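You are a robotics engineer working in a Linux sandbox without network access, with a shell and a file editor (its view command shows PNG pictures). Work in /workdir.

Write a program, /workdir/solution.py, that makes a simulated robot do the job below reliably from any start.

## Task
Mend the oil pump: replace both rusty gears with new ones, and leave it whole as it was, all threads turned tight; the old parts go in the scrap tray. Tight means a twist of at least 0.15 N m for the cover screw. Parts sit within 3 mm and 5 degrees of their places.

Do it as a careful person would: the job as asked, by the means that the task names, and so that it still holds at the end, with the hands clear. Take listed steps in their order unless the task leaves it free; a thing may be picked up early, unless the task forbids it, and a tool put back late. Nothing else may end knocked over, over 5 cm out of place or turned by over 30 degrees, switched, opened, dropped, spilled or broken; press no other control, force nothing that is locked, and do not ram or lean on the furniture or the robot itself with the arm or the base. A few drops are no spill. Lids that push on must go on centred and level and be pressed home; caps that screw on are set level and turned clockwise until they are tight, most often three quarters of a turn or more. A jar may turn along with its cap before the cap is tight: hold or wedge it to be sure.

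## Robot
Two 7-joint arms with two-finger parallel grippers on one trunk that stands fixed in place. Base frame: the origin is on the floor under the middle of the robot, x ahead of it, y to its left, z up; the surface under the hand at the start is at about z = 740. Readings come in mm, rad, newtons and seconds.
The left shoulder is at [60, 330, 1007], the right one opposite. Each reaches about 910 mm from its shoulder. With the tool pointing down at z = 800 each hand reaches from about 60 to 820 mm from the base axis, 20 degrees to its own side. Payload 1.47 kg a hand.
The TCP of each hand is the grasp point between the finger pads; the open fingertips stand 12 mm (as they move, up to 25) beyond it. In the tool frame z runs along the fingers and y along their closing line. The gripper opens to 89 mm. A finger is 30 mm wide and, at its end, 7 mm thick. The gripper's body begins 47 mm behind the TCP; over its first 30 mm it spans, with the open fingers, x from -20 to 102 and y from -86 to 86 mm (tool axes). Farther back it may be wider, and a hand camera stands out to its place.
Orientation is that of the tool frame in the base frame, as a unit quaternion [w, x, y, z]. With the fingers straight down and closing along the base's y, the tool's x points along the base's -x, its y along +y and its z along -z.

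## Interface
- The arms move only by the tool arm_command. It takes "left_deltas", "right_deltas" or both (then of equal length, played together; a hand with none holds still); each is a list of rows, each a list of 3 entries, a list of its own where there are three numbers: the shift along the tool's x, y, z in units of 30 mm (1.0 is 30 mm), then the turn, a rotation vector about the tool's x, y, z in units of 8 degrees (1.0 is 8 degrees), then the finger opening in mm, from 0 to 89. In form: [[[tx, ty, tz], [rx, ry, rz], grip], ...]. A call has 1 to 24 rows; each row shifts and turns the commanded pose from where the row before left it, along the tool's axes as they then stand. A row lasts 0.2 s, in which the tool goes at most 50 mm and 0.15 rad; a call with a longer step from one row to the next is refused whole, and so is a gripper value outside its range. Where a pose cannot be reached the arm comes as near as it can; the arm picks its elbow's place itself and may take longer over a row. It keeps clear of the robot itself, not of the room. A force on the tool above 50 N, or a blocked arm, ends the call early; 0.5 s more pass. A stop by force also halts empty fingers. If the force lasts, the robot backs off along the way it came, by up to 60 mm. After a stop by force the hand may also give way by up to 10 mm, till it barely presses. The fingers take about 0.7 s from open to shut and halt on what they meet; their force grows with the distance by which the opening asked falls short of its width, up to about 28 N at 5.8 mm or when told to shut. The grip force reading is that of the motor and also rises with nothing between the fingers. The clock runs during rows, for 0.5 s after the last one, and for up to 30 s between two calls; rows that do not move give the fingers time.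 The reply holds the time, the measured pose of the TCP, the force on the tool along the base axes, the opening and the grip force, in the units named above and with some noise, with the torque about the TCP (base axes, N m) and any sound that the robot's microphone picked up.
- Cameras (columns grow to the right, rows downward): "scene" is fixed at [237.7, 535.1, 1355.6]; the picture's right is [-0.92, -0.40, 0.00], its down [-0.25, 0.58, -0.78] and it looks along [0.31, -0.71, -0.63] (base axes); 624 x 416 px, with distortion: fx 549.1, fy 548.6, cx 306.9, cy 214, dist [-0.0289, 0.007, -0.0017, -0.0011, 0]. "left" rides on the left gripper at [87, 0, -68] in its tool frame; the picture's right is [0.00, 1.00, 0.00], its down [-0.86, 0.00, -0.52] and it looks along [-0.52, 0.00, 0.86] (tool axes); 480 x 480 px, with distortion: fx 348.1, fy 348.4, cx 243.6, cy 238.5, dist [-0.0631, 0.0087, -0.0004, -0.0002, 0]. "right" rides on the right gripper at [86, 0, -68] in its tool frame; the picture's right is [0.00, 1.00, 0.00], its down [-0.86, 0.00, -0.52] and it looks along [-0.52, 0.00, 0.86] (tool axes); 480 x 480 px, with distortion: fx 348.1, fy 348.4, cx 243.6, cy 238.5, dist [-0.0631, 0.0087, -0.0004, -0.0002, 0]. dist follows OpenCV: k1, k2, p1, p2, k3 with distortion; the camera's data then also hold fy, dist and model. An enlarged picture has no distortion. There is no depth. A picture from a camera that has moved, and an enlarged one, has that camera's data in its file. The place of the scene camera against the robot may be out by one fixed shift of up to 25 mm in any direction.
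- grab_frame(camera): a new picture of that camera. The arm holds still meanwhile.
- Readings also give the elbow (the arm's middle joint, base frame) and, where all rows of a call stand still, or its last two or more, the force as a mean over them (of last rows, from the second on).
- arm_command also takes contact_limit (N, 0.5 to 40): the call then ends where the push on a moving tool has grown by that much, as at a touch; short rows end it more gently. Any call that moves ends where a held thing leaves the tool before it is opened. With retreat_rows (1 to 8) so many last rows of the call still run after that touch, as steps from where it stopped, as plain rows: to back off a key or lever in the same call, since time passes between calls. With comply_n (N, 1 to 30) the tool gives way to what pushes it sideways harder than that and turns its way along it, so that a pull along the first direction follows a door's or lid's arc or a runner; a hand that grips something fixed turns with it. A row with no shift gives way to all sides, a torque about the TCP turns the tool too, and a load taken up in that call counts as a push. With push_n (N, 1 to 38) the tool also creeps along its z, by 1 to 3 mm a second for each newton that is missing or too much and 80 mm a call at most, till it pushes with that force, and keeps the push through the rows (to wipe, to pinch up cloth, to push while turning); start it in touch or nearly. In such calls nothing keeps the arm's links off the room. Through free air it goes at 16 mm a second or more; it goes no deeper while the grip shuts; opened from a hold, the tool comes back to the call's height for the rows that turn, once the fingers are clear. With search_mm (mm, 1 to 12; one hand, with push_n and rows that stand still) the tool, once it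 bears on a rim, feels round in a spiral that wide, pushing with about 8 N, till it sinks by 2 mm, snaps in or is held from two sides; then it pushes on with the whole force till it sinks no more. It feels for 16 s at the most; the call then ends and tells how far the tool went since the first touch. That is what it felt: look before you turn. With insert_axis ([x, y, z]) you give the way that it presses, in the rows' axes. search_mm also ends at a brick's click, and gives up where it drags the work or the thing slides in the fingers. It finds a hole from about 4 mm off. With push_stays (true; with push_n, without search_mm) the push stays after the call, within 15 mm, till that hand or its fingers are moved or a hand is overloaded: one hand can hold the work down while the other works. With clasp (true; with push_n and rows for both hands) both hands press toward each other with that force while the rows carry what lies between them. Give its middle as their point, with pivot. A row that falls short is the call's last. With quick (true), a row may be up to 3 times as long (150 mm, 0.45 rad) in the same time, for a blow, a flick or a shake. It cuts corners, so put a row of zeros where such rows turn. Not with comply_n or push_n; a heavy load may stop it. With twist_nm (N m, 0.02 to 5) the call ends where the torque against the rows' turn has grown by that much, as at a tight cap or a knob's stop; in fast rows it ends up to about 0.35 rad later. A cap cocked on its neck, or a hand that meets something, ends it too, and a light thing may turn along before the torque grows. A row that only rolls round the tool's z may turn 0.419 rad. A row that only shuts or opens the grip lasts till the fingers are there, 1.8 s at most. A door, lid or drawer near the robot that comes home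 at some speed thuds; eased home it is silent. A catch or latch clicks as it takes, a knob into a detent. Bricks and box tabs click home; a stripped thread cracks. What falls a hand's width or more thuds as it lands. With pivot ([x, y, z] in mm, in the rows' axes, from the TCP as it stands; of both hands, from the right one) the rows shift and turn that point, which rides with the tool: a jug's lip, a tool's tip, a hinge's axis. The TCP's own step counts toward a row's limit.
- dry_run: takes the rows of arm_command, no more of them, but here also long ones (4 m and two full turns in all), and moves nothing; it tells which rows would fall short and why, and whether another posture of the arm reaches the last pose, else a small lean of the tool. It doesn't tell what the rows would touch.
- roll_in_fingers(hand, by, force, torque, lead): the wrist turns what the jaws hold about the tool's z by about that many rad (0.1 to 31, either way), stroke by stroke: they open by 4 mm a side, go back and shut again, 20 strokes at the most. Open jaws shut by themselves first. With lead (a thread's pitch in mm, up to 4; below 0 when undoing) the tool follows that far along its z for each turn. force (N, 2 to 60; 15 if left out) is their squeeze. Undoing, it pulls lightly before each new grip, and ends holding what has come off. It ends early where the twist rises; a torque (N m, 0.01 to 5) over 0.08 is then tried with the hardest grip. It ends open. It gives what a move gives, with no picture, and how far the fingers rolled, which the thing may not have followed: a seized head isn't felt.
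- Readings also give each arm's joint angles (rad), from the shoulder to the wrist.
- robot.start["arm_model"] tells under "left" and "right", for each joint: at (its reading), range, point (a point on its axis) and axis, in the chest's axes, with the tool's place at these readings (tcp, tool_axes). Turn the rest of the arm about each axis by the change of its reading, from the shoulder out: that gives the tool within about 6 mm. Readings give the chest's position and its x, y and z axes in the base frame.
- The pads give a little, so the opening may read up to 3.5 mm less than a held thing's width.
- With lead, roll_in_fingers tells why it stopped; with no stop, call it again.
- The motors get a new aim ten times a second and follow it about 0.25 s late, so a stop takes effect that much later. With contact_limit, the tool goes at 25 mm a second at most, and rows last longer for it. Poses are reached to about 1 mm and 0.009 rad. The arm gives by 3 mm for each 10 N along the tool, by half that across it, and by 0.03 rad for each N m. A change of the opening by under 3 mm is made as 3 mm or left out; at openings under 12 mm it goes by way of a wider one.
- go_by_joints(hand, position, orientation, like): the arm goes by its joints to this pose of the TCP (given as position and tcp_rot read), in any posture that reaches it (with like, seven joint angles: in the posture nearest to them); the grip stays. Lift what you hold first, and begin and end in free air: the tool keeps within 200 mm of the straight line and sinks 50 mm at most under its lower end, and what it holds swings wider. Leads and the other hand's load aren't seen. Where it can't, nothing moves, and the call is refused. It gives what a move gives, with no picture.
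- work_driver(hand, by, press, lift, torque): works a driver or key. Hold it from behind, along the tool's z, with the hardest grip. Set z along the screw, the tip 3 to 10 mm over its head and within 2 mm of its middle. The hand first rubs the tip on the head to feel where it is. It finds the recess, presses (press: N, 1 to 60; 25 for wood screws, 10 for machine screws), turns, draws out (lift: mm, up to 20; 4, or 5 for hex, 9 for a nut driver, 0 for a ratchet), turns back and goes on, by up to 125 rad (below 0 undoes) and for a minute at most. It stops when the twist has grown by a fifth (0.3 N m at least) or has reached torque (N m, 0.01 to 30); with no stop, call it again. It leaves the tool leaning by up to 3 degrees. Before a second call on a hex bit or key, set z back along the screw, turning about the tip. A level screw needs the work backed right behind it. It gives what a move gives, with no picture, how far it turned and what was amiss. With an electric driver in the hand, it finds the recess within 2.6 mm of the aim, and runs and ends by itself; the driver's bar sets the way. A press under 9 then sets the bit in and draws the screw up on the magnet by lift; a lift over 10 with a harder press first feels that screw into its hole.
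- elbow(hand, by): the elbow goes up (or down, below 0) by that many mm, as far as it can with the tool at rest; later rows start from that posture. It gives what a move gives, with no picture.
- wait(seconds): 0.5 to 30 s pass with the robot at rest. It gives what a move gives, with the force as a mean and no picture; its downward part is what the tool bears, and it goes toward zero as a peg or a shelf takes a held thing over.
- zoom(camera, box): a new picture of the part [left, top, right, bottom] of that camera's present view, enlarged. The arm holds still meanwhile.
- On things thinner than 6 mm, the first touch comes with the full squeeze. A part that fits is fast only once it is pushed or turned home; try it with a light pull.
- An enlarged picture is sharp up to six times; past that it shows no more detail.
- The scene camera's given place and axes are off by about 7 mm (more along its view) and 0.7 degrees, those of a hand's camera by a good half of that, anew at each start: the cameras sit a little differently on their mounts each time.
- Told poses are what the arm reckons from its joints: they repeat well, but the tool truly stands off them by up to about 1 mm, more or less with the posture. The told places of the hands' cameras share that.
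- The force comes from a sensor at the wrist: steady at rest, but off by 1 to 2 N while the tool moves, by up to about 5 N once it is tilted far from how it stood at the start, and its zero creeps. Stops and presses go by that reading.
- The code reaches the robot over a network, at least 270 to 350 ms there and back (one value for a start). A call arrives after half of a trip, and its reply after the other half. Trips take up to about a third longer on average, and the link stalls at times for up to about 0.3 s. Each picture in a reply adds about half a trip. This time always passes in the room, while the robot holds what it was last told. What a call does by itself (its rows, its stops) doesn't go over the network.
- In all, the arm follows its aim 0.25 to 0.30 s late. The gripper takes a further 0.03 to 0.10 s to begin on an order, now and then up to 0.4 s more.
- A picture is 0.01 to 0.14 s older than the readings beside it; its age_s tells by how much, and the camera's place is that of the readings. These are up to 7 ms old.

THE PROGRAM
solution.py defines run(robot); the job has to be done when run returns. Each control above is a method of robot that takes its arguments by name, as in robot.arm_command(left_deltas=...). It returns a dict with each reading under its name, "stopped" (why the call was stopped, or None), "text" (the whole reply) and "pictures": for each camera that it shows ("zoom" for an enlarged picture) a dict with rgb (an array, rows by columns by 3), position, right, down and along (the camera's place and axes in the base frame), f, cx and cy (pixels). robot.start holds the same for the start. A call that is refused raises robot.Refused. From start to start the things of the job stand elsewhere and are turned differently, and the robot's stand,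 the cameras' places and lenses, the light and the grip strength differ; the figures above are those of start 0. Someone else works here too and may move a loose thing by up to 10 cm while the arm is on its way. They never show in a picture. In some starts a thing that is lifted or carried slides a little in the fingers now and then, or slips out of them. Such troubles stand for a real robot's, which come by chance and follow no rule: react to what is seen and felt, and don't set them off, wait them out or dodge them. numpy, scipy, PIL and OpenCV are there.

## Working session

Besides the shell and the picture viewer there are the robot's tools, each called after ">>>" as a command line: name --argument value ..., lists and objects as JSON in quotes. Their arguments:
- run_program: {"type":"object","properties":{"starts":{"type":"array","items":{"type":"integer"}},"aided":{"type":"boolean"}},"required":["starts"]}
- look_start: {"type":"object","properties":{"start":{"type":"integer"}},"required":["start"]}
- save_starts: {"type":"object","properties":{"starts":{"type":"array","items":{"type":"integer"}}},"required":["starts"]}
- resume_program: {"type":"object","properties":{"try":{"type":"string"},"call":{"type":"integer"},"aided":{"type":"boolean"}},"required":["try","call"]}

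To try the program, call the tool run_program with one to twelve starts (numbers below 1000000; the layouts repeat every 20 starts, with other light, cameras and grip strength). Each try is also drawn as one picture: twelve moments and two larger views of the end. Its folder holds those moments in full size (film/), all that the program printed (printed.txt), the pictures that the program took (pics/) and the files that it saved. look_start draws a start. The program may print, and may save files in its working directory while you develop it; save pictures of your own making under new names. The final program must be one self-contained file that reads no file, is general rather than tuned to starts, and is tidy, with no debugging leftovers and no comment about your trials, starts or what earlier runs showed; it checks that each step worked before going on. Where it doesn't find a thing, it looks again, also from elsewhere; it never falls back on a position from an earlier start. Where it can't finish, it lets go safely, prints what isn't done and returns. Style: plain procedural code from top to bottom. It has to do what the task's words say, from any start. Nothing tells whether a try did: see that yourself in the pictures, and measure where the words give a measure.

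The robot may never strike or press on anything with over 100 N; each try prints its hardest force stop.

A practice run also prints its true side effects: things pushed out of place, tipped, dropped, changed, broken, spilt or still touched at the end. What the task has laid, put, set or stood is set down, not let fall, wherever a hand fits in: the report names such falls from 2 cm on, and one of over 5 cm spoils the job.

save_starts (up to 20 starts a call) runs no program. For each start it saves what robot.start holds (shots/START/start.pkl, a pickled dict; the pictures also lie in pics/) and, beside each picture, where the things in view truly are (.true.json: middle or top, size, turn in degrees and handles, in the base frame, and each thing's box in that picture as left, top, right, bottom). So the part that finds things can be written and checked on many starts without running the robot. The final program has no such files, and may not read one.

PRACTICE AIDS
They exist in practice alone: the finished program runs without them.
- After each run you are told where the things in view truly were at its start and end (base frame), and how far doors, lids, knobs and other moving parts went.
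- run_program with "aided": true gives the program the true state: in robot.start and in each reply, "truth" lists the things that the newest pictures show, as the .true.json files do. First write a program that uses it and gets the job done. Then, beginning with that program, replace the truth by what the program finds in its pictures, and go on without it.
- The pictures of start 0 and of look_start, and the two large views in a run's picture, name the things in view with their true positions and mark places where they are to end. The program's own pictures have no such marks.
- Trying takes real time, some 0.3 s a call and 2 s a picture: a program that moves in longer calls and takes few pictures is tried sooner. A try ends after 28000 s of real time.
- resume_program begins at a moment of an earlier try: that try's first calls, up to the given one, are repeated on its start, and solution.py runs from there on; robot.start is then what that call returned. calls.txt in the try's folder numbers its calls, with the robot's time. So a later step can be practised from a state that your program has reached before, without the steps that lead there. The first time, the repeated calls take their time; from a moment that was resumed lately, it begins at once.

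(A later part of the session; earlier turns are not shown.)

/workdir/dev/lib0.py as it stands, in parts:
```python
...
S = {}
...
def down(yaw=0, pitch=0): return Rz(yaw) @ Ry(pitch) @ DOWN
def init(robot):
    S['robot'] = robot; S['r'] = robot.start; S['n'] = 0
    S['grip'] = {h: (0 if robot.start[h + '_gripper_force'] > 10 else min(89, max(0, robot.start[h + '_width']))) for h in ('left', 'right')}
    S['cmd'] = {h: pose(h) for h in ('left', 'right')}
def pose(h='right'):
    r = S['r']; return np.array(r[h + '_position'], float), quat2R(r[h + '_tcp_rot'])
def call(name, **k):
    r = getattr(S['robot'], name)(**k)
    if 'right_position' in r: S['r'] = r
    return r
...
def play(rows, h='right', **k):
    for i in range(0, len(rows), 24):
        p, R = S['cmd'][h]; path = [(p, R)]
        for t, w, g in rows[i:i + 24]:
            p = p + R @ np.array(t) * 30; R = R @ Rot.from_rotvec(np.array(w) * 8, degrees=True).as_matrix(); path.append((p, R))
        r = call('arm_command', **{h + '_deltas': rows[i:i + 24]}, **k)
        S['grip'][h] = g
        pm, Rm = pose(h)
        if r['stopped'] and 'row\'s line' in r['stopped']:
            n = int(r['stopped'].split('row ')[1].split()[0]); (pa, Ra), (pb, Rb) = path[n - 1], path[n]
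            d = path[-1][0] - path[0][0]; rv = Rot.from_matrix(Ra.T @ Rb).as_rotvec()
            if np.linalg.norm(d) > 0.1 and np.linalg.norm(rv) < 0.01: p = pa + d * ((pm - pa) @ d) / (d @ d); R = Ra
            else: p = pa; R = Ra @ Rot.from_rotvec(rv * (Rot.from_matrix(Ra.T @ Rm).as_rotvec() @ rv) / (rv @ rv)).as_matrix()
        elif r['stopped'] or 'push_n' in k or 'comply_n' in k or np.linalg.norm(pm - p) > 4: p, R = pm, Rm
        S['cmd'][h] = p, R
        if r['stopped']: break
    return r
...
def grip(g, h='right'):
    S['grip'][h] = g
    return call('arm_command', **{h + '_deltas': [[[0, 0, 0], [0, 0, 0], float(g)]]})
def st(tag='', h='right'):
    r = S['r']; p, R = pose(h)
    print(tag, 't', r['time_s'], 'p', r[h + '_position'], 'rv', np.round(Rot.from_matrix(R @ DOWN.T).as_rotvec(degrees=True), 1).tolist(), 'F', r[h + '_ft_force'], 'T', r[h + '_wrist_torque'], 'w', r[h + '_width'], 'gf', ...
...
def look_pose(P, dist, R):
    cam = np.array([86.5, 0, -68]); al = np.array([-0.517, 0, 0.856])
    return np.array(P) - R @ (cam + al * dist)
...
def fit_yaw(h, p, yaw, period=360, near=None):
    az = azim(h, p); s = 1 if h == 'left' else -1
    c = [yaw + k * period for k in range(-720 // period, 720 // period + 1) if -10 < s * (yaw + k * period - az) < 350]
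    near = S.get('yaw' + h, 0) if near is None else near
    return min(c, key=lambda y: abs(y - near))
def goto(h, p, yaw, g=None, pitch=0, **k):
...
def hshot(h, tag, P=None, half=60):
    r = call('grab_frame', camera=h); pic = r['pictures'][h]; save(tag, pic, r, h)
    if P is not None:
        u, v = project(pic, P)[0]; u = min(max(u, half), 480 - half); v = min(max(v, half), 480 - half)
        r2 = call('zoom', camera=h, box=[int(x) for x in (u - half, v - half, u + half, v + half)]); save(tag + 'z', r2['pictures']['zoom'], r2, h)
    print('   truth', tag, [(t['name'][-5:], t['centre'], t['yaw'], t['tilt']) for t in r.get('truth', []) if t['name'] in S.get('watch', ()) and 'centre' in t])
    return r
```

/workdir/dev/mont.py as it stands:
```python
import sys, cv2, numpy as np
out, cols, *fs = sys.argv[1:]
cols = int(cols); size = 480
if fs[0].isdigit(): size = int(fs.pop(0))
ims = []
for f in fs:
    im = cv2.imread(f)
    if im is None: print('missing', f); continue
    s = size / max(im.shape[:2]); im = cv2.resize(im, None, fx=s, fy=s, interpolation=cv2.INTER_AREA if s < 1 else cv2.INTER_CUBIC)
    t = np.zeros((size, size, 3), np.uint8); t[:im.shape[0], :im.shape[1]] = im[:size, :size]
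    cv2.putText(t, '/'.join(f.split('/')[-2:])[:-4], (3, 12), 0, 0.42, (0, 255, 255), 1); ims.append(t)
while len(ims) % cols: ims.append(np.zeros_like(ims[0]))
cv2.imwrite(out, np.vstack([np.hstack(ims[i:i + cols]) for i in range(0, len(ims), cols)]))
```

>>> run_program --starts '[0,1,2]' --aided true

```text
start 0: the program ran to its end; ended at 172 s after 56 calls; force stops 0; side effects: none; picture: runs/011_start0/film.png
truly, at the start (base frame, mm): new gear middle [491.0, 53.0, 757.0], turned 1.0 degrees; new gear middle [620.0, -143.0, 757.0], turned -28.0 degrees; wear plate middle [500.0, -70.0, 799.0], turned -90.0 degrees; pump cover middle [500.0, -70.0, 817.0], turned -90.0 degrees; cover screw middle [500.0, -26.0, 806.0], turned -90.0 degrees; cover screw middle [500.0, -114.0, 806.0], turned -90.0 degrees; scrap tray top [500.0, 144.0, 744.0], turned -95.0 degrees; hex key middle [363.0, -157.0, 788.0], turned -116.0 degrees; key block middle [363.0, -156.0, 760.0], turned -116.0 degrees; gear block middle [490.0, -245.0, 755.0], turned -90.0 degrees; scrap tray middle [500.0, 144.0, 755.0], turned -95.0 degrees; copper bearing shell middle [478.0, 340.0, 760.0], turned 180.0 degrees; rod flange nut middle [390.0, 360.0, 746.0], turned -73.0 degrees; silver bearing shell middle [522.0, 340.0, 760.0], turned 180.0 degrees
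truly, at the end (base frame, mm): new gear middle [491.0, 53.0, 757.0], turned 1.0 degrees; new gear middle [620.0, -143.0, 757.0], turned -28.0 degrees; wear plate middle [500.0, -70.0, 799.0], turned -90.0 degrees; pump cover middle [500.0, -70.0, 817.0], turned -90.0 degrees; cover screw middle [500.0, -26.0, 814.0], turned 30.0 degrees; cover screw middle [500.0, -115.0, 814.0], turned 30.0 degrees; scrap tray top [500.0, 144.0, 744.0], turned -95.0 degrees; hex key middle [363.0, -157.0, 788.0], turned -116.0 degrees; key block middle [363.0, -157.0, 760.0], turned -116.0 degrees; gear block middle [490.0, -245.0, 755.0], turned -90.0 degrees; scrap tray middle [500.0, 144.0, 755.0], turned -95.0 degrees; rod flange nut middle [390.0, 360.0, 746.0], turned -73.0 degrees; rod flange nut middle [390.0, 420.0, 746.0], turned -90.0 degrees; leaflet middle [755.0, -57.0, 873.0], turned -102.0 degrees; copper bearing shell middle [478.0, 340.0, 760.0], turned 180.0 degrees; short wrist pin middle [500.0, 415.0, 757.0], turned -90.0 degrees
[500.0, -115.0, 814.0], 30.0, 0), ('x key', [500.0, -27.0, 870.0], 120.0, 0)]
seat t 94.4 p [499.7, -25.2, 890.2] rv [0.3, -0.3, 120.0] F [-0.7, 1.2, 0.8] T [0.03, -0.05, 0.0] w 15.6 gf 28.1 stop stopped in row 7 (right hand): the force on the tool changed by as much as was asked; the 
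depth 4.7999999999999545
stroke t 100.1 p [499.9, -25.1, 891.7] rv [0.4, -0.4, 120.3] F [-0.7, 1.9, 0.8] T [0.06, -0.06, -0.01] w 15.6 gf 27.8 stop 
stroke t 105.8 p [499.9, -25.2, 892.2] rv [0.4, -0.4, 120.3] F [0.1, 2.4, 1.1] T [0.1, -0.07, -0.01] w 15.6 gf 27.4 stop 
stroke t 111.4 p [499.7, -25.4, 892.9] rv [0.0, -0.6, 120.4] F [-0.3, 2.9, 0.6] T [0.12, -0.07, -0.01] w 15.6 gf 27.7 stop 
   truth u-26_2 [('screw', [500.0, -26.0, 809.0], -93.0, 0), ('screw', [500.0, -115.0, 814.0], 30.0, 0), ('x key', [500.0, -26.0, 866.0], 120.0, 0)]
stroke t 117.6 p [500.1, -25.1, 893.8] rv [0.3, -0.1, 120.3] F [-1.9, 2.0, 1.0] T [0.09, 0.02, -0.01] w 15.6 gf 27.7 stop 
stroke t 123.3 p [499.8, -25.2, 894.6] rv [0.1, 0.0, 120.1] F [-1.9, 1.7, 1.6] T [0.04, -0.01, 0.0] w 15.6 gf 27.4 stop 
stroke t 129.0 p [500.1, -25.1, 895.3] rv [0.3, -0.1, 120.0] F [-1.2, 1.3, 1.2] T [-0.01, -0.03, -0.02] w 15.6 gf 28.2 stop 
stroke t 134.6 p [499.8, -25.3, 896.3] rv [0.1, -0.3, 120.4] F [-1.5, 1.5, 0.9] T [0.05, -0.01, -0.01] w 15.6 gf 27.9 stop 
stroke t 140.2 p [500.0, -25.2, 897.4] rv [0.1, -0.1, 120.4] F [-0.8, 1.6, 1.1] T [0.04, -0.05, -0.01] w 15.6 gf 28.2 stop 
stroke t 145.9 p [500.2, -25.6, 898.3] rv [0.3, -0.1, 120.3] F [-0.9, 1.7, 0.9] T [0.05, -0.07, -0.01] w 15.6 gf 27.5 stop 
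stroke t 151.6 p [500.4, -25.9, 897.9] rv [0.1, -0.3, 120.3] F [-1.1, 0.1, 2.5] T [-0.08, -0.04, 0.0] w 15.6 gf 27.8 stop 
stroke t 157.2 p [500.3, -25.8, 897.9] rv [0.1, -0.3, 120.0] F [-0.5, 0.2, 0.8] T [-0.07, -0.08, -0.01] w 15.6 gf 27.6 stop 
   truth u-26_10 [('screw', [500.0, -26.0, 814.0], 30.0, 0), ('screw', [500.0, -115.0, 814.0], 30.0, 0), ('x key', [500.0, -26.0, 871.0], 120.0, 0)]
real 358.7305781841278
 t 166.0 p [362.4, -157.5, 853.0] rv [-0.1, -0.1, -116.1] F [-0.6, 0.3, -0.2] T [-0.05, -0.09, 0.0] w 15.6 gf 27.7 stop 
key in t 168.8 p [362.9, -156.8, 815.2] rv [-0.1, -0.1, -116.1] F [-0.6, 0.3, 0.9] T [-0.04, -0.1, -0.01] w 15.6 gf 28.0 stop stopped in row 1 (right hand): the force on the tool changed by as much as was asked; the 
   truth k2 [('screw', [500.0, -26.0, 814.0], 30.0, 0), ('screw', [500.0, -115.0, 814.0], 30.0, 0), ('x key', [363.0, -157.0, 788.0], -116.0, 0)]
real 385.14457511901855

start 1: the program ran to its end; ended at 205 s after 58 calls; force stops 0; side effects: none; picture: runs/011_start1/film.png
truly, at the start (base frame, mm): new gear middle [516.0, 70.0, 764.0], turned -173.0 degrees; new gear middle [698.0, -70.0, 764.0], turned 180.0 degrees; wear plate middle [600.0, 80.0, 799.0], turned -90.0 degrees; pump cover middle [600.0, 80.0, 817.0], turned -90.0 degrees; cover screw middle [600.0, 124.0, 806.0], turned -90.0 degrees; cover screw middle [600.0, 36.0, 806.0], turned -90.0 degrees; scrap tray top [589.0, 287.0, 744.0], turned -75.0 degrees; hex key middle [452.0, -98.0, 788.0], turned -96.0 degrees; key block middle [452.0, -98.0, 760.0], turned -96.0 degrees; gear block middle [590.0, -95.0, 755.0], turned -90.0 degrees; scrap tray middle [589.0, 287.0, 755.0], turned -75.0 degrees
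truly, at the end (base frame, mm): new gear middle [516.0, 70.0, 764.0], turned -173.0 degrees; new gear middle [698.0, -70.0, 764.0], turned 180.0 degrees; wear plate middle [600.0, 80.0, 799.0], turned -90.0 degrees; pump cover middle [600.0, 80.0, 817.0], turned -90.0 degrees; cover screw middle [600.0, 124.0, 813.0], turned 154.0 degrees; cover screw middle [600.0, 35.0, 814.0], turned -84.0 degrees; scrap tray top [589.0, 287.0, 744.0], turned -75.0 degrees; hex key middle [453.0, -99.0, 788.0], turned -114.0 degrees; key block middle [453.0, -99.0, 760.0], turned -96.0 degrees; gear block middle [590.0, -95.0, 755.0], turned -90.0 degrees; scrap tray middle [589.0, 287.0, 755.0], turned -75.0 degrees
 F [0.0, -0.1, 0.7] T [0.04, 0.01, 0.0] w 15.6 gf 28.7 stop stopped in row 4 (left hand): the force on the tool changed by as much as was asked; the c
search t 129.0 p [602.1, 126.3, 898.1] rv [-0.9, 0.2, 1.1] F [-2.3, 1.7, 6.8] T [0.11, 0.16, -0.01] w 15.6 gf 27.9 stop 
   >> the left tool went since the first touch: [0.7, 2.9, -4.8]
depth -3.1000000000000227
stroke t 134.7 p [603.0, 124.7, 903.1] rv [-1.3, 0.1, 0.2] F [-3.5, 1.8, 11.0] T [0.07, 0.25, 0.0] w 15.6 gf 28.7 stop 
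stroke t 140.3 p [602.8, 125.2, 903.6] rv [-1.1, 0.1, 0.3] F [-3.0, 1.6, 11.3] T [0.09, 0.25, 0.0] w 15.6 gf 28.0 stop 
stroke t 146.0 p [602.3, 125.3, 904.3] rv [-1.0, 0.3, 0.5] F [-3.4, 1.9, 10.3] T [0.09, 0.32, -0.01] w 15.6 gf 28.1 stop 
   truth u124_2 [('screw', [600.0, 125.0, 808.0], -49.0, 0), ('screw', [600.0, 35.0, 814.0], -84.0, 0), ('x key', [601.0, 124.0, 869.0], -180.0, 2)]
stroke t 152.2 p [602.5, 124.5, 905.0] rv [-1.0, 0.5, 0.3] F [-2.9, 0.9, 10.2] T [0.0, 0.19, 0.01] w 15.6 gf 28.4 stop 
stroke t 157.9 p [603.0, 124.9, 905.7] rv [-0.9, 0.0, 0.5] F [-2.5, 1.7, 9.9] T [0.08, 0.19, 0.0] w 15.6 gf 28.6 stop 
stroke t 163.6 p [602.2, 125.0, 906.3] rv [-1.0, 0.5, 0.2] F [-3.6, 1.6, 10.1] T [0.05, 0.26, 0.01] w 15.6 gf 28.4 stop 
stroke t 169.3 p [602.4, 125.7, 906.9] rv [-0.8, 0.5, 0.3] F [-4.1, 3.0, 10.4] T [0.18, 0.26, 0.01] w 15.6 gf 27.8 stop 
stroke t 174.9 p [602.9, 125.1, 907.7] rv [-1.3, 0.0, 0.2] F [-1.3, 0.8, 9.4] T [0.01, 0.1, 0.01] w 15.6 gf 27.5 stop 
stroke t 180.6 p [602.2, 125.6, 907.6] rv [-0.9, 0.5, 0.1] F [-3.3, 1.7, 8.3] T [0.12, 0.26, 0.0] w 15.6 gf 27.8 stop 
stroke t 186.3 p [602.7, 124.8, 909.2] rv [-0.9, 0.2, 0.5] F [-1.8, 1.0, 9.7] T [0.06, 0.13, 0.0] w 15.6 gf 28.1 stop 
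stroke t 192.0 p [601.9, 126.2, 908.7] rv [-0.8, 0.5, 0.3] F [-3.4, 2.8, 9.5] T [0.15, 0.26, 0.0] w 15.6 gf 28.3 stop 
   truth u124_10 [('screw', [600.0, 125.0, 813.0], 158.0, 0), ('screw', [600.0, 35.0, 814.0], -84.0, 0), ('x key', [601.0, 125.0, 874.0], -180.0, 2)]
real 521.5202226638794
 t 200.2 p [452.2, -98.0, 856.2] rv [-0.1, -0.1, 83.7] F [-0.6, 1.0, 6.0] T [0.03, 0.1, -0.01] w 15.6 gf 27.5 stop 
key in t 201.4 p [452.5, -97.7, 856.2] rv [-0.1, 0.0, 83.7] F [0.5, 0.1, 0.9] T [-0.07, -0.02, 0.01] w 15.6 gf 28.0 stop stopped in row 1 (left hand): the force on the tool changed by as much as was asked; the c
   truth k2 [('screw', [600.0, 124.0, 813.0], 154.0, 0), ('screw', [600.0, 35.0, 814.0], -84.0, 0), ('x key', [453.0, -99.0, 788.0], -114.0, 0)]
real 544.7073066234589

start 2: the program ran to its end; ended at 189 s after 57 calls; force stops 0; side effects: none; picture: runs/011_start2/film.png
truly, at the start (base frame, mm): new gear middle [746.0, -279.0, 764.0], turned 138.0 degrees; new gear middle [562.0, -150.0, 757.0], turned 10.0 degrees; wear plate middle [650.0, -20.0, 799.0], turned -90.0 degrees; pump cover middle [650.0, -20.0, 817.0], turned -90.0 degrees; cover screw middle [650.0, 24.0, 806.0], turned -90.0 degrees; cover screw middle [650.0, -64.0, 806.0], turned -90.0 degrees; scrap tray top [587.0, 148.0, 744.0], turned -46.0 degrees; hex key middle [533.0, -267.0, 788.0], turned -119.0 degrees; key block middle [533.0, -267.0, 760.0], turned -119.0 degrees; gear block middle [536.0, -65.0, 755.0], turned -82.0 degrees; scrap tray middle [587.0, 148.0, 755.0], turned -46.0 degrees; rod flange nut middle [540.0, 410.0, 746.0], turned -73.0 degrees; copper bearing shell middle [628.0, 390.0, 760.0], turned 180.0 degrees; rod flange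 nut middle [540.0, 470.0, 746.0], turned -90.0 degrees; silver bearing shell middle [672.0, 390.0, 760.0], turned 180.0 degrees; shell board middle [650.0, 425.0, 751.0], turned -180.0 degrees
truly, at the end (base frame, mm): new gear middle [746.0, -279.0, 764.0], turned 138.0 degrees; new gear middle [562.0, -150.0, 757.0], turned 10.0 degrees; wear plate middle [650.0, -20.0, 799.0], turned -90.0 degrees; pump cover middle [650.0, -20.0, 817.0], turned -90.0 degrees; cover screw middle [650.0, 24.0, 814.0], turned 30.0 degrees; cover screw middle [650.0, -64.0, 813.0], turned 159.0 degrees; scrap tray top [587.0, 148.0, 744.0], turned -46.0 degrees; hex key middle [532.0, -266.0, 788.0], turned -119.0 degrees; key block middle [532.0, -266.0, 760.0], turned -119.0 degrees; gear block middle [536.0, -65.0, 755.0], turned -82.0 degrees; scrap tray middle [587.0, 148.0, 755.0], turned -46.0 degrees
06.0], -90.0, 0), ('screw', [650.0, -64.0, 813.0], 159.0, 0), ('x key', [650.0, 24.0, 871.0], 120.0, 0)]
seat t 111.2 p [650.1, 24.7, 889.9] rv [-0.1, -0.1, 119.7] F [-0.5, 0.0, 0.3] T [0.09, -0.07, 0.0] w 15.6 gf 28.0 stop stopped in row 7 (right hand): the force on the tool changed by as much as was asked; the 
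depth 5.100000000000023
stroke t 116.9 p [650.1, 24.5, 890.8] rv [0.0, -0.1, 120.0] F [-1.2, 1.2, 0.5] T [0.15, -0.01, -0.02] w 15.6 gf 28.0 stop 
stroke t 122.7 p [650.0, 24.8, 891.7] rv [-0.1, 0.0, 119.9] F [-2.5, -0.2, 0.5] T [0.05, -0.01, -0.02] w 15.6 gf 27.5 stop 
stroke t 128.4 p [650.0, 24.6, 893.0] rv [0.1, 0.0, 120.2] F [-1.4, -0.3, 0.5] T [0.13, 0.01, -0.02] w 15.6 gf 28.2 stop 
   truth u24_2 [('screw', [650.0, 25.0, 809.0], -94.0, 0), ('screw', [650.0, -64.0, 813.0], 159.0, 0), ('x key', [650.0, 24.0, 866.0], 120.0, 1)]
stroke t 134.5 p [649.8, 24.8, 893.3] rv [-0.3, 0.1, 119.9] F [-1.8, 0.7, 0.9] T [0.17, 0.09, -0.01] w 15.6 gf 27.6 stop 
stroke t 140.2 p [650.0, 24.5, 893.9] rv [0.0, -0.1, 119.7] F [0.0, 0.7, -0.6] T [0.11, -0.04, 0.0] w 15.6 gf 28.2 stop 
stroke t 145.8 p [649.9, 24.5, 894.9] rv [0.0, -0.1, 119.6] F [-1.4, 0.2, 0.8] T [0.1, 0.02, -0.01] w 15.6 gf 28.0 stop 
stroke t 151.5 p [649.8, 24.6, 895.9] rv [0.0, 0.1, 120.0] F [-1.2, 0.6, -0.2] T [0.17, 0.0, -0.01] w 15.6 gf 28.0 stop 
stroke t 157.1 p [650.3, 24.6, 896.6] rv [0.3, 0.1, 119.9] F [-2.0, 0.4, 0.4] T [0.15, 0.01, -0.01] w 15.6 gf 27.7 stop 
stroke t 162.7 p [650.0, 24.8, 897.2] rv [0.0, 0.1, 120.1] F [-1.1, -0.2, 0.9] T [0.1, -0.01, 0.0] w 15.6 gf 27.8 stop 
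stroke t 168.4 p [650.3, 24.7, 897.7] rv [-0.3, 0.1, 119.7] F [-0.5, 0.3, -0.2] T [0.03, -0.02, 0.0] w 15.6 gf 27.8 stop 
stroke t 174.2 p [650.2, 24.5, 897.4] rv [-0.3, 0.0, 119.7] F [-1.3, 0.0, -0.4] T [0.11, -0.08, -0.01] w 15.6 gf 28.0 stop 
   truth u24_10 [('screw', [650.0, 24.0, 814.0], 30.0, 0), ('screw', [650.0, -64.0, 813.0], 159.0, 0), ('x key', [651.0, 24.0, 871.0], 120.0, 0)]
real 449.50183725357056
 t 183.2 p [531.5, -266.7, 853.4] rv [0.1, -0.3, -119.3] F [-0.8, -0.5, -0.5] T [0.08, -0.13, 0.01] w 15.6 gf 27.6 stop 
key in t 186.0 p [531.7, -266.2, 814.5] rv [0.1, -0.3, -119.3] F [-0.6, -0.9, 0.5] T [0.08, -0.1, 0.0] w 15.6 gf 27.8 stop stopped in row 1 (right hand): the force on the tool changed by as much as was asked; the 
   truth k2 [('screw', [650.0, 24.0, 814.0], 30.0, 0), ('screw', [650.0, -64.0, 813.0], 159.0, 0), ('x key', [532.0, -266.0, 788.0], -119.0, 0)]
real 471.89146661758423
```

```bash
cd /workdir/runs; for s in 0 1 2; do echo == $s; grep -v '^stroke' 011_start$s/printed.txt | grep -v 'truth [uk]' | cut -c1-165 | head -13; done; grep '^stroke' 011_start2/printed.txt | head -4 | cut -c1-130;  grep '^stroke' 011_start1/printed.txt | head -4 | cut -c1-130; python3 ../dev/mont.py ../v/a.png 3 011_start0/over-114z.png 011_start1/over36z.png 011_start1/over124z.png 011_start2/over-64z.png 011_start1/k1z.png 011_start1/k0z.png
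```

```text
== 0
key t 12.8 p [362.5, -156.8, 815.0] rv [-0.0, -0.1, -116.2] F [0.0, 0.1, 0.1] T [0.0, -0.01, 0.01] w 15.6 gf 27.6 stop 
   truth over-114 [('screw', [500.0, -26.0, 806.0], -90.0, 0), ('screw', [500.0, -114.0, 806.0], -90.0, 0), ('x key', [500.0, -115.0, 871.0], 120.0, 0)]
seat t 23.2 p [499.8, -113.9, 890.3] rv [0.0, -0.1, 120.2] F [-0.4, 0.3, 0.5] T [-0.01, -0.02, 0.0] w 15.6 gf 27.5 stop stopped in row 7 (right hand): the force on t
depth 4.7000000000000455
real 197.90435886383057
   truth over-26 [('screw', [500.0, -26.0, 806.0], -90.0, 0), ('screw', [500.0, -115.0, 814.0], 30.0, 0), ('x key', [500.0, -27.0, 870.0], 120.0, 0)]
seat t 94.4 p [499.7, -25.2, 890.2] rv [0.3, -0.3, 120.0] F [-0.7, 1.2, 0.8] T [0.03, -0.05, 0.0] w 15.6 gf 28.1 stop stopped in row 7 (right hand): the force on the
depth 4.7999999999999545
real 358.7305781841278
 t 166.0 p [362.4, -157.5, 853.0] rv [-0.1, -0.1, -116.1] F [-0.6, 0.3, -0.2] T [-0.05, -0.09, 0.0] w 15.6 gf 27.7 stop 
key in t 168.8 p [362.9, -156.8, 815.2] rv [-0.1, -0.1, -116.1] F [-0.6, 0.3, 0.9] T [-0.04, -0.1, -0.01] w 15.6 gf 28.0 stop stopped in row 1 (right hand): the forc
real 385.14457511901855
== 1
key t 12.7 p [451.6, -97.8, 815.3] rv [0.0, -0.1, 84.0] F [0.3, 0.2, 0.0] T [-0.02, 0.02, 0.0] w 15.6 gf 28.0 stop 
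   truth over36 [('screw', [600.0, 124.0, 806.0], -90.0, 0), ('screw', [600.0, 36.0, 806.0], -90.0, 0), ('x key', [600.0, 35.0, 869.0], -180.0, 0)]
seat t 23.2 p [600.4, 36.2, 893.2] rv [0.0, 0.0, 0.2] F [-0.2, 0.2, 1.1] T [0.02, 0.0, 0.01] w 15.6 gf 27.5 stop stopped in row 6 (left hand): the force on the tool 
search t 40.7 p [599.7, 36.5, 893.4] rv [-0.3, -0.5, -0.2] F [0.8, 0.7, 5.2] T [0.02, -0.02, 0.02] w 15.6 gf 27.5 stop 
   >> the left tool went since the first touch: [-0.6, 0.3, 0.0]
depth 1.6000000000000227
real 283.9425232410431
   truth over124 [('screw', [600.0, 124.0, 806.0], -90.0, 0), ('screw', [600.0, 35.0, 814.0], -84.0, 0), ('x key', [600.0, 123.0, 868.0], 180.0, 1)]
seat t 111.5 p [601.6, 123.8, 903.4] rv [-0.5, 0.0, 0.0] F [0.0, -0.1, 0.7] T [0.04, 0.01, 0.0] w 15.6 gf 28.7 stop stopped in row 4 (left hand): the force on the to
search t 129.0 p [602.1, 126.3, 898.1] rv [-0.9, 0.2, 1.1] F [-2.3, 1.7, 6.8] T [0.11, 0.16, -0.01] w 15.6 gf 27.9 stop 
   >> the left tool went since the first touch: [0.7, 2.9, -4.8]
depth -3.1000000000000227
real 521.5202226638794
== 2
key t 12.9 p [532.6, -267.1, 815.3] rv [0.1, -0.0, -119.1] F [0.1, -0.2, -0.1] T [0.05, 0.02, -0.01] w 15.6 gf 27.7 stop 
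   truth over-64 [('screw', [650.0, 24.0, 806.0], -90.0, 0), ('screw', [650.0, -64.0, 806.0], -90.0, 0), ('x key', [650.0, -65.0, 870.0], 120.0, 0)]
seat t 23.1 p [650.0, -64.5, 894.2] rv [0.0, 0.0, 120.1] F [-0.7, -0.2, -0.8] T [0.06, -0.05, 0.0] w 15.6 gf 27.6 stop stopped in row 5 (right hand): the force on th
search t 40.7 p [649.3, -64.8, 890.5] rv [-0.6, -0.7, 119.6] F [2.3, 0.0, 4.9] T [0.1, -0.13, 0.02] w 15.6 gf 27.8 stop 
   >> the right tool went since the first touch: [-0.7, -0.2, -0.3]
depth 4.5
real 277.2184944152832
   truth over24 [('screw', [650.0, 24.0, 806.0], -90.0, 0), ('screw', [650.0, -64.0, 813.0], 159.0, 0), ('x key', [650.0, 24.0, 871.0], 120.0, 0)]
seat t 111.2 p [650.1, 24.7, 889.9] rv [-0.1, -0.1, 119.7] F [-0.5, 0.0, 0.3] T [0.09, -0.07, 0.0] w 15.6 gf 28.0 stop stopped in row 7 (right hand): the force on th
depth 5.100000000000023
real 449.50183725357056
 t 183.2 p [531.5, -266.7, 853.4] rv [0.1, -0.3, -119.3] F [-0.8, -0.5, -0.5] T [0.08, -0.13, 0.01] w 15.6 gf 27.6 stop 
key in t 186.0 p [531.7, -266.2, 814.5] rv [0.1, -0.3, -119.3] F [-0.6, -0.9, 0.5] T [0.08, -0.1, 0.0] w 15.6 gf 27.8 stop stopped in row 1 (right hand): the force o
stroke t 46.4 p [649.2, -64.4, 893.7] rv [-0.1, -0.3, 120.7] F [-0.4, -0.1, 9.1] T [0.05, -0.06, 0.08] w 15.6 gf 28.0 stop 
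stroke t 52.0 p [648.1, -63.7, 895.7] rv [-0.1, 0.1, 119.8] F [-3.1, -0.8, 11.9] T [0.07, 0.18, 0.0] w 15.6 gf 26.9 stop 
stroke t 57.7 p [647.6, -63.7, 896.2] rv [0.1, -0.4, 120.1] F [-3.1, -1.1, 11.1] T [0.04, 0.15, 0.0] w 15.6 gf 28.0 stop 
stroke t 63.7 p [648.2, -64.2, 897.1] rv [-0.1, -0.3, 120.2] F [-2.4, -1.4, 10.7] T [0.02, 0.22, -0.01] w 15.6 gf 27.6 stop 
stroke t 46.4 p [600.3, 36.7, 896.5] rv [-0.1, -0.5, 0.3] F [0.2, 0.5, 8.2] T [0.0, -0.06, 0.1] w 15.6 gf 27.5 stop 
stroke t 52.1 p [599.4, 36.7, 898.7] rv [0.1, -0.1, 0.2] F [-2.6, 1.9, 10.7] T [0.09, 0.2, 0.0] w 15.6 gf 27.5 stop 
stroke t 57.8 p [599.5, 36.8, 899.6] rv [-0.2, -0.3, 0.1] F [-2.2, 1.6, 10.7] T [0.09, 0.17, 0.0] w 15.6 gf 27.5 stop 
stroke t 64.0 p [598.9, 36.1, 899.7] rv [-0.1, -0.1, 0.5] F [-2.8, 1.3, 9.5] T [0.09, 0.19, 0.0] w 15.6 gf 27.7 stop 
```

View /workdir/v/a.png

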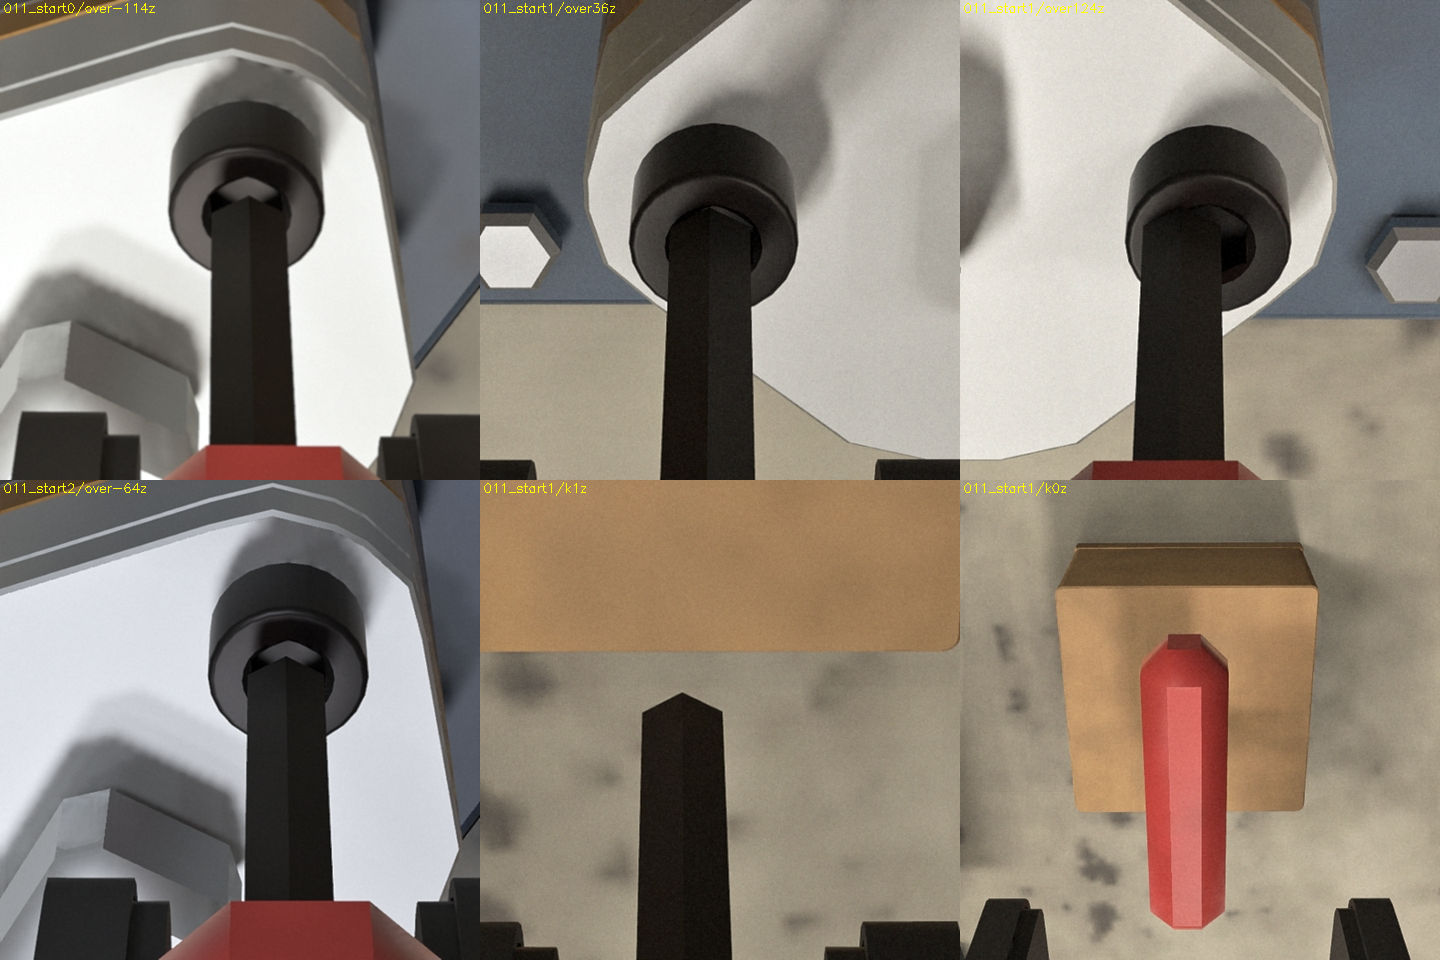

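```bash
cd /workdir
python3 - <<'EOF'
s=open('/workdir/dev/lib0.py').read()
a=s.index("        if r['stopped'] and 'row"); b=s.index("        S['cmd'][h] = p, R\n")
new='''        F = Rm.T @ np.array(r[h + '_ft_force']); rest = pm - Rm @ (F * [0.15, 0.15, 0.3])
        if r['stopped'] and 'row\\'s line' in r['stopped']:
            n = int(r['stopped'].split('row ')[1].split()[0]); (pa, Ra), (pb, Rb) = path[n - 1], path[n]
            d = path[-1][0] - path[0][0]
            if np.linalg.norm(d) > 0.1 and np.allclose(Ra, Rb, atol=1e-4): p = pa + d * ((pm - pa) @ d) / (d @ d); R = Ra
            else: p, R = pm, Rm
        elif r['stopped']: p, R = pm, Rm
        elif 'push_n' in k or 'comply_n' in k: p = rest
        elif np.linalg.norm(F) < 1.5:
            e = pm - p; p = p + e * (1 if np.linalg.norm(e) > 1.3 else 0.25)
            e = Rot.from_matrix(R.T @ Rm).as_rotvec(); R = R @ Rot.from_rotvec(e * (1 if np.linalg.norm(e) > 0.02 else 0.2)).as_matrix()
'''
s=s[:a]+new+s[b:]
s=s.replace("    S['cmd'] = {h: pose(h) for h in ('left', 'right')}\n","""    S['cmd'] = {h: pose(h) for h in ('left', 'right')}
    for h in ('left', 'right'):
        R = pose(h)[1]; y = np.degrees(np.arctan2(-R[0, 1], R[1, 1])); S['yaw' + h] = fit_yaw(h, pose(h)[0], y)
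""")
open('/workdir/dev/lib0.py','w').write(s)
EOF
cat > dev/e11.py <<'EOF'
def weigh(h, tag):
    r = call('wait', seconds=0.5); st(tag, h)
def run(robot):
    init(robot); t0 = time.time(); h = 'right'
    S['watch'] = ('cover screw', 'pump cover', 'wear plate', 'rusty gear')
    C = np.array([500., -70])
    for yaw in (0, -90, -180):
        goto(h, look_pose([500, -70, 810], 220, down(yaw)), yaw, g=89); hshot(h, 'p%d' % yaw, [500, -70, 800], 120)
    goto(h, [500, -70, 880], -90, g=70); hshot(h, 'c0')
    goto(h, [500, -70, 826], -90, contact_limit=4); grip(0, h); st('cover', h)
    goto(h, [500, -70, 875], -90, step=5) if 0 else goto(h, [500, -70, 875], -90, contact_limit=10); weigh(h, 'up'); hshot(h, 'c1', [500, -70, 860], 120)
    goto(h, [370, 20, 875], -90); goto(h, [370, 20, 790], -90); hshot(h, 'c2')
    goto(h, [370, 20, 758], -90, contact_limit=5); st('down', h); grip(70, h); goto(h, [370, 20, 860], -90); hshot(h, 'c3', [370, 20, 756], 120)
    goto(h, look_pose([500, -70, 800], 200, down(0)), 0); hshot(h, 'w0', [500, -70, 800], 120)
    goto(h, [500, -70, 880], -90); goto(h, [500, -70, 819.5], -90, contact_limit=4); grip(0, h); st('plate', h)
    goto(h, [500, -70, 860], -90, contact_limit=10); weigh(h, 'up'); hshot(h, 'w1', [500, -70, 835], 120)
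    goto(h, [370, 150, 860], -90); goto(h, [370, 150, 780], -90)
    goto(h, [370, 150, 758], -90, contact_limit=4); st('down', h); grip(70, h); goto(h, [370, 150, 860], -90); hshot(h, 'w2', [370, 150, 746], 120)
    for yaw in (0, -90):
        goto(h, look_pose([500, -70, 796], 190, down(yaw)), yaw, g=40); r = hshot(h, 'h%d' % yaw, [500, -70, 796], 80)
    print([t for t in r['truth'] if 'gear' in t['name']])
    print('real', time.time() - t0)
EOF
cat dev/lib0.py dev/e11.py > solution.py
```

```text
(no output)
```

>>> resume_program --try "011_start0" --call 56 --aided true

```text
start 0: the program ran to its end; ended at 242 s after 48 calls; force stops 0; side effects: none; picture: runs/012_start0/film.png
truly, at the start (base frame, mm): new gear middle [491.0, 53.0, 757.0], turned 1.0 degrees; new gear middle [620.0, -143.0, 757.0], turned -28.0 degrees; wear plate middle [500.0, -70.0, 799.0], turned -90.0 degrees; pump cover middle [500.0, -70.0, 817.0], turned -90.0 degrees; cover screw middle [500.0, -26.0, 806.0], turned -90.0 degrees; cover screw middle [500.0, -114.0, 806.0], turned -90.0 degrees; scrap tray top [500.0, 144.0, 744.0], turned -95.0 degrees; hex key middle [363.0, -157.0, 788.0], turned -116.0 degrees; key block middle [363.0, -156.0, 760.0], turned -116.0 degrees; gear block middle [490.0, -245.0, 755.0], turned -90.0 degrees; scrap tray middle [500.0, 144.0, 755.0], turned -95.0 degrees; copper bearing shell middle [478.0, 340.0, 760.0], turned 180.0 degrees; rod flange nut middle [390.0, 360.0, 746.0], turned -73.0 degrees; silver bearing shell middle [522.0, 340.0, 760.0], turned 180.0 degrees
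truly, at the end (base frame, mm): new gear middle [491.0, 53.0, 757.0], turned 1.0 degrees; new gear middle [620.0, -143.0, 757.0], turned -28.0 degrees; wear plate middle [371.0, 150.0, 743.0], turned -90.0 degrees; pump cover middle [370.0, 20.0, 755.0], turned -90.0 degrees; cover screw middle [370.0, 64.0, 760.0], turned 30.0 degrees; cover screw middle [370.0, -25.0, 760.0], turned 30.0 degrees; rusty gear middle [500.0, -55.0, 788.0], turned -90.0 degrees; rusty gear middle [500.0, -85.0, 788.0], turned -72.0 degrees; scrap tray top [500.0, 144.0, 744.0], turned -95.0 degrees; hex key middle [363.0, -157.0, 788.0], turned -116.0 degrees; key block middle [363.0, -157.0, 760.0], turned -116.0 degrees; gear block middle [490.0, -245.0, 755.0], turned -90.0 degrees; scrap tray middle [500.0, 144.0, 755.0], turned -95.0 degrees; leaflet middle [755.0, -57.0, 873.0], turned -102.0 degrees; rod flange nut middle [390.0, 360.0, 746.0], turned -73.0 degrees; rod flange nut middle [390.0, 420.0, 746.0], turned -90.0 degrees
0.0, 0), ('cover', [370.0, 20.0, 755.0], -90.0, 0), ('screw', [370.0, 64.0, 760.0], 30.0, 0), ('screw', [370.0, -25.0, 760.0], 30.0, 0), (' gear', [500.0, -55.0, 788.0], -90.0, 0), (' gear', [500.0, -85.0, 788.0], -72.0, 0)]
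plate t 220.1 p [500.1, -70.5, 819.3] rv [0.1, 0.1, -89.9] F [-0.6, 0.5, 0.4] T [-0.07, -0.17, 0.02] w 54.0 gf 28.1 stop 
up t 223.9 p [499.9, -70.0, 860.0] rv [0.1, 0.3, -89.9] F [-0.8, 0.2, -1.8] T [-0.02, -0.12, -0.01] w 54.0 gf 28.1 stop 
   truth w1 [('plate', [500.0, -70.0, 840.0], -90.0, 0), ('cover', [370.0, 20.0, 755.0], -90.0, 0), ('screw', [370.0, 64.0, 760.0], 30.0, 0), ('screw', [370.0, -25.0, 760.0], 30.0, 0), (' gear', [500.0, -55.0, 788.0], -90.0, 0), (' gear', [500.0, -85.0, 788.0], -72.0, 0)]
down t 230.3 p [370.1, 149.8, 763.2] rv [0.1, -0.1, -90.0] F [-0.7, 0.2, -1.6] T [-0.03, -0.12, -0.01] w 54.0 gf 27.6 stop stopped in row 1 (right hand): the force on the tool changed by as much as was asked; the 
   truth w2 [('plate', [371.0, 150.0, 743.0], -90.0, 0), ('cover', [370.0, 20.0, 755.0], -90.0, 0), ('screw', [370.0, 64.0, 760.0], 30.0, 0), ('screw', [370.0, -25.0, 760.0], 30.0, 0), (' gear', [500.0, -55.0, 788.0], -90.0, 0), (' gear', [500.0, -85.0, 788.0], -72.0, 0)]
   truth h0 [('plate', [371.0, 150.0, 743.0], -90.0, 0), ('cover', [370.0, 20.0, 755.0], -90.0, 0), ('screw', [370.0, 64.0, 760.0], 30.0, 0), ('screw', [370.0, -25.0, 760.0], 30.0, 0), (' gear', [500.0, -55.0, 788.0], -90.0, 0), (' gear', [500.0, -85.0, 788.0], -72.0, 0)]
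   truth h-90 [('plate', [371.0, 150.0, 743.0], -90.0, 0), ('cover', [370.0, 20.0, 755.0], -90.0, 0), ('screw', [370.0, 64.0, 760.0], 30.0, 0), ('screw', [370.0, -25.0, 760.0], 30.0, 0), (' gear', [500.0, -55.0, 788.0], -90.0, 0), (' gear', [500.0, -85.0, 788.0], -72.0, 0)]
[{'name': 'new gear', 'centre': [491.0, 53.0, 757.0], 'size': [36.0, 34.0, 49.0], 'yaw': 1.0, 'tilt': 90, 'foot_top_z': [735.0, 779.0]}, {'name': 'new gear', 'centre': [620.0, -143.0, 757.0], 'size': [36.0, 34.0, 49.0], 'yaw': -28.0, 'tilt': 90, 'foot_top_z': [733.0, 781.0]}, {'name': 'rusty gear', 'centre': [500.0, -55.0, 788.0], 'size': [36.0, 34.0, 49.0], 'yaw': -90.0, 'tilt': 0, 'foot_top_z': [763.0, 812.0]}, {'name': 'rusty gear', 'centre': [500.0, -85.0, 788.0], 'size': [36.0, 34.0, 49.0], 'yaw': -72.0, 'tilt': 0, 'foot_top_z': [763.0, 812.0]}, {'name': 'gear block', 'centre': [490.0, -245.0, 755.0], 'size': [110.0, 100.0, 30.0], 'yaw': -90.0, 'tilt': 0, 'foot_top_z': [740.0, 770.0]}]
real 164.76196813583374
```

```bash
cd /workdir/runs/012_start0; grep -v truth printed.txt | cut -c1-135 | head -5; tail -1 calls.txt; python3 ../../dev/mont.py ../../v/a.png 4 400 p-90z.png c0.png c1.png c3z.png w0z.png w1.png w2z.png h0z.png h-90z.png c3.png p-180.png h-90.png
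```

```text
cover t 193.3 p [500.0, -69.9, 826.3] rv [-0.3, 0.3, -90.2] F [-0.6, 0.1, 0.5] T [-0.09, -0.03, -0.01] w 54.0 gf 28.0 stop 
up t 197.5 p [500.6, -70.3, 874.6] rv [-0.1, 0.1, -90.2] F [-0.7, 0.2, -2.2] T [-0.02, -0.11, -0.01] w 54.0 gf 27.7 stop 
down t 204.2 p [370.1, 20.1, 764.0] rv [-0.0, -0.0, -90.0] F [-0.7, 0.2, -1.8] T [-0.03, -0.11, 0.0] w 54.0 gf 27.4 stop stopped in row
plate t 220.1 p [500.1, -70.5, 819.3] rv [0.1, 0.1, -89.9] F [-0.6, 0.5, 0.4] T [-0.07, -0.17, 0.02] w 54.0 gf 28.1 stop 
up t 223.9 p [499.9, -70.0, 860.0] rv [0.1, 0.3, -89.9] F [-0.8, 0.2, -1.8] T [-0.02, -0.12, -0.01] w 54.0 gf 28.1 stop 
104 241.9 s zoom
```

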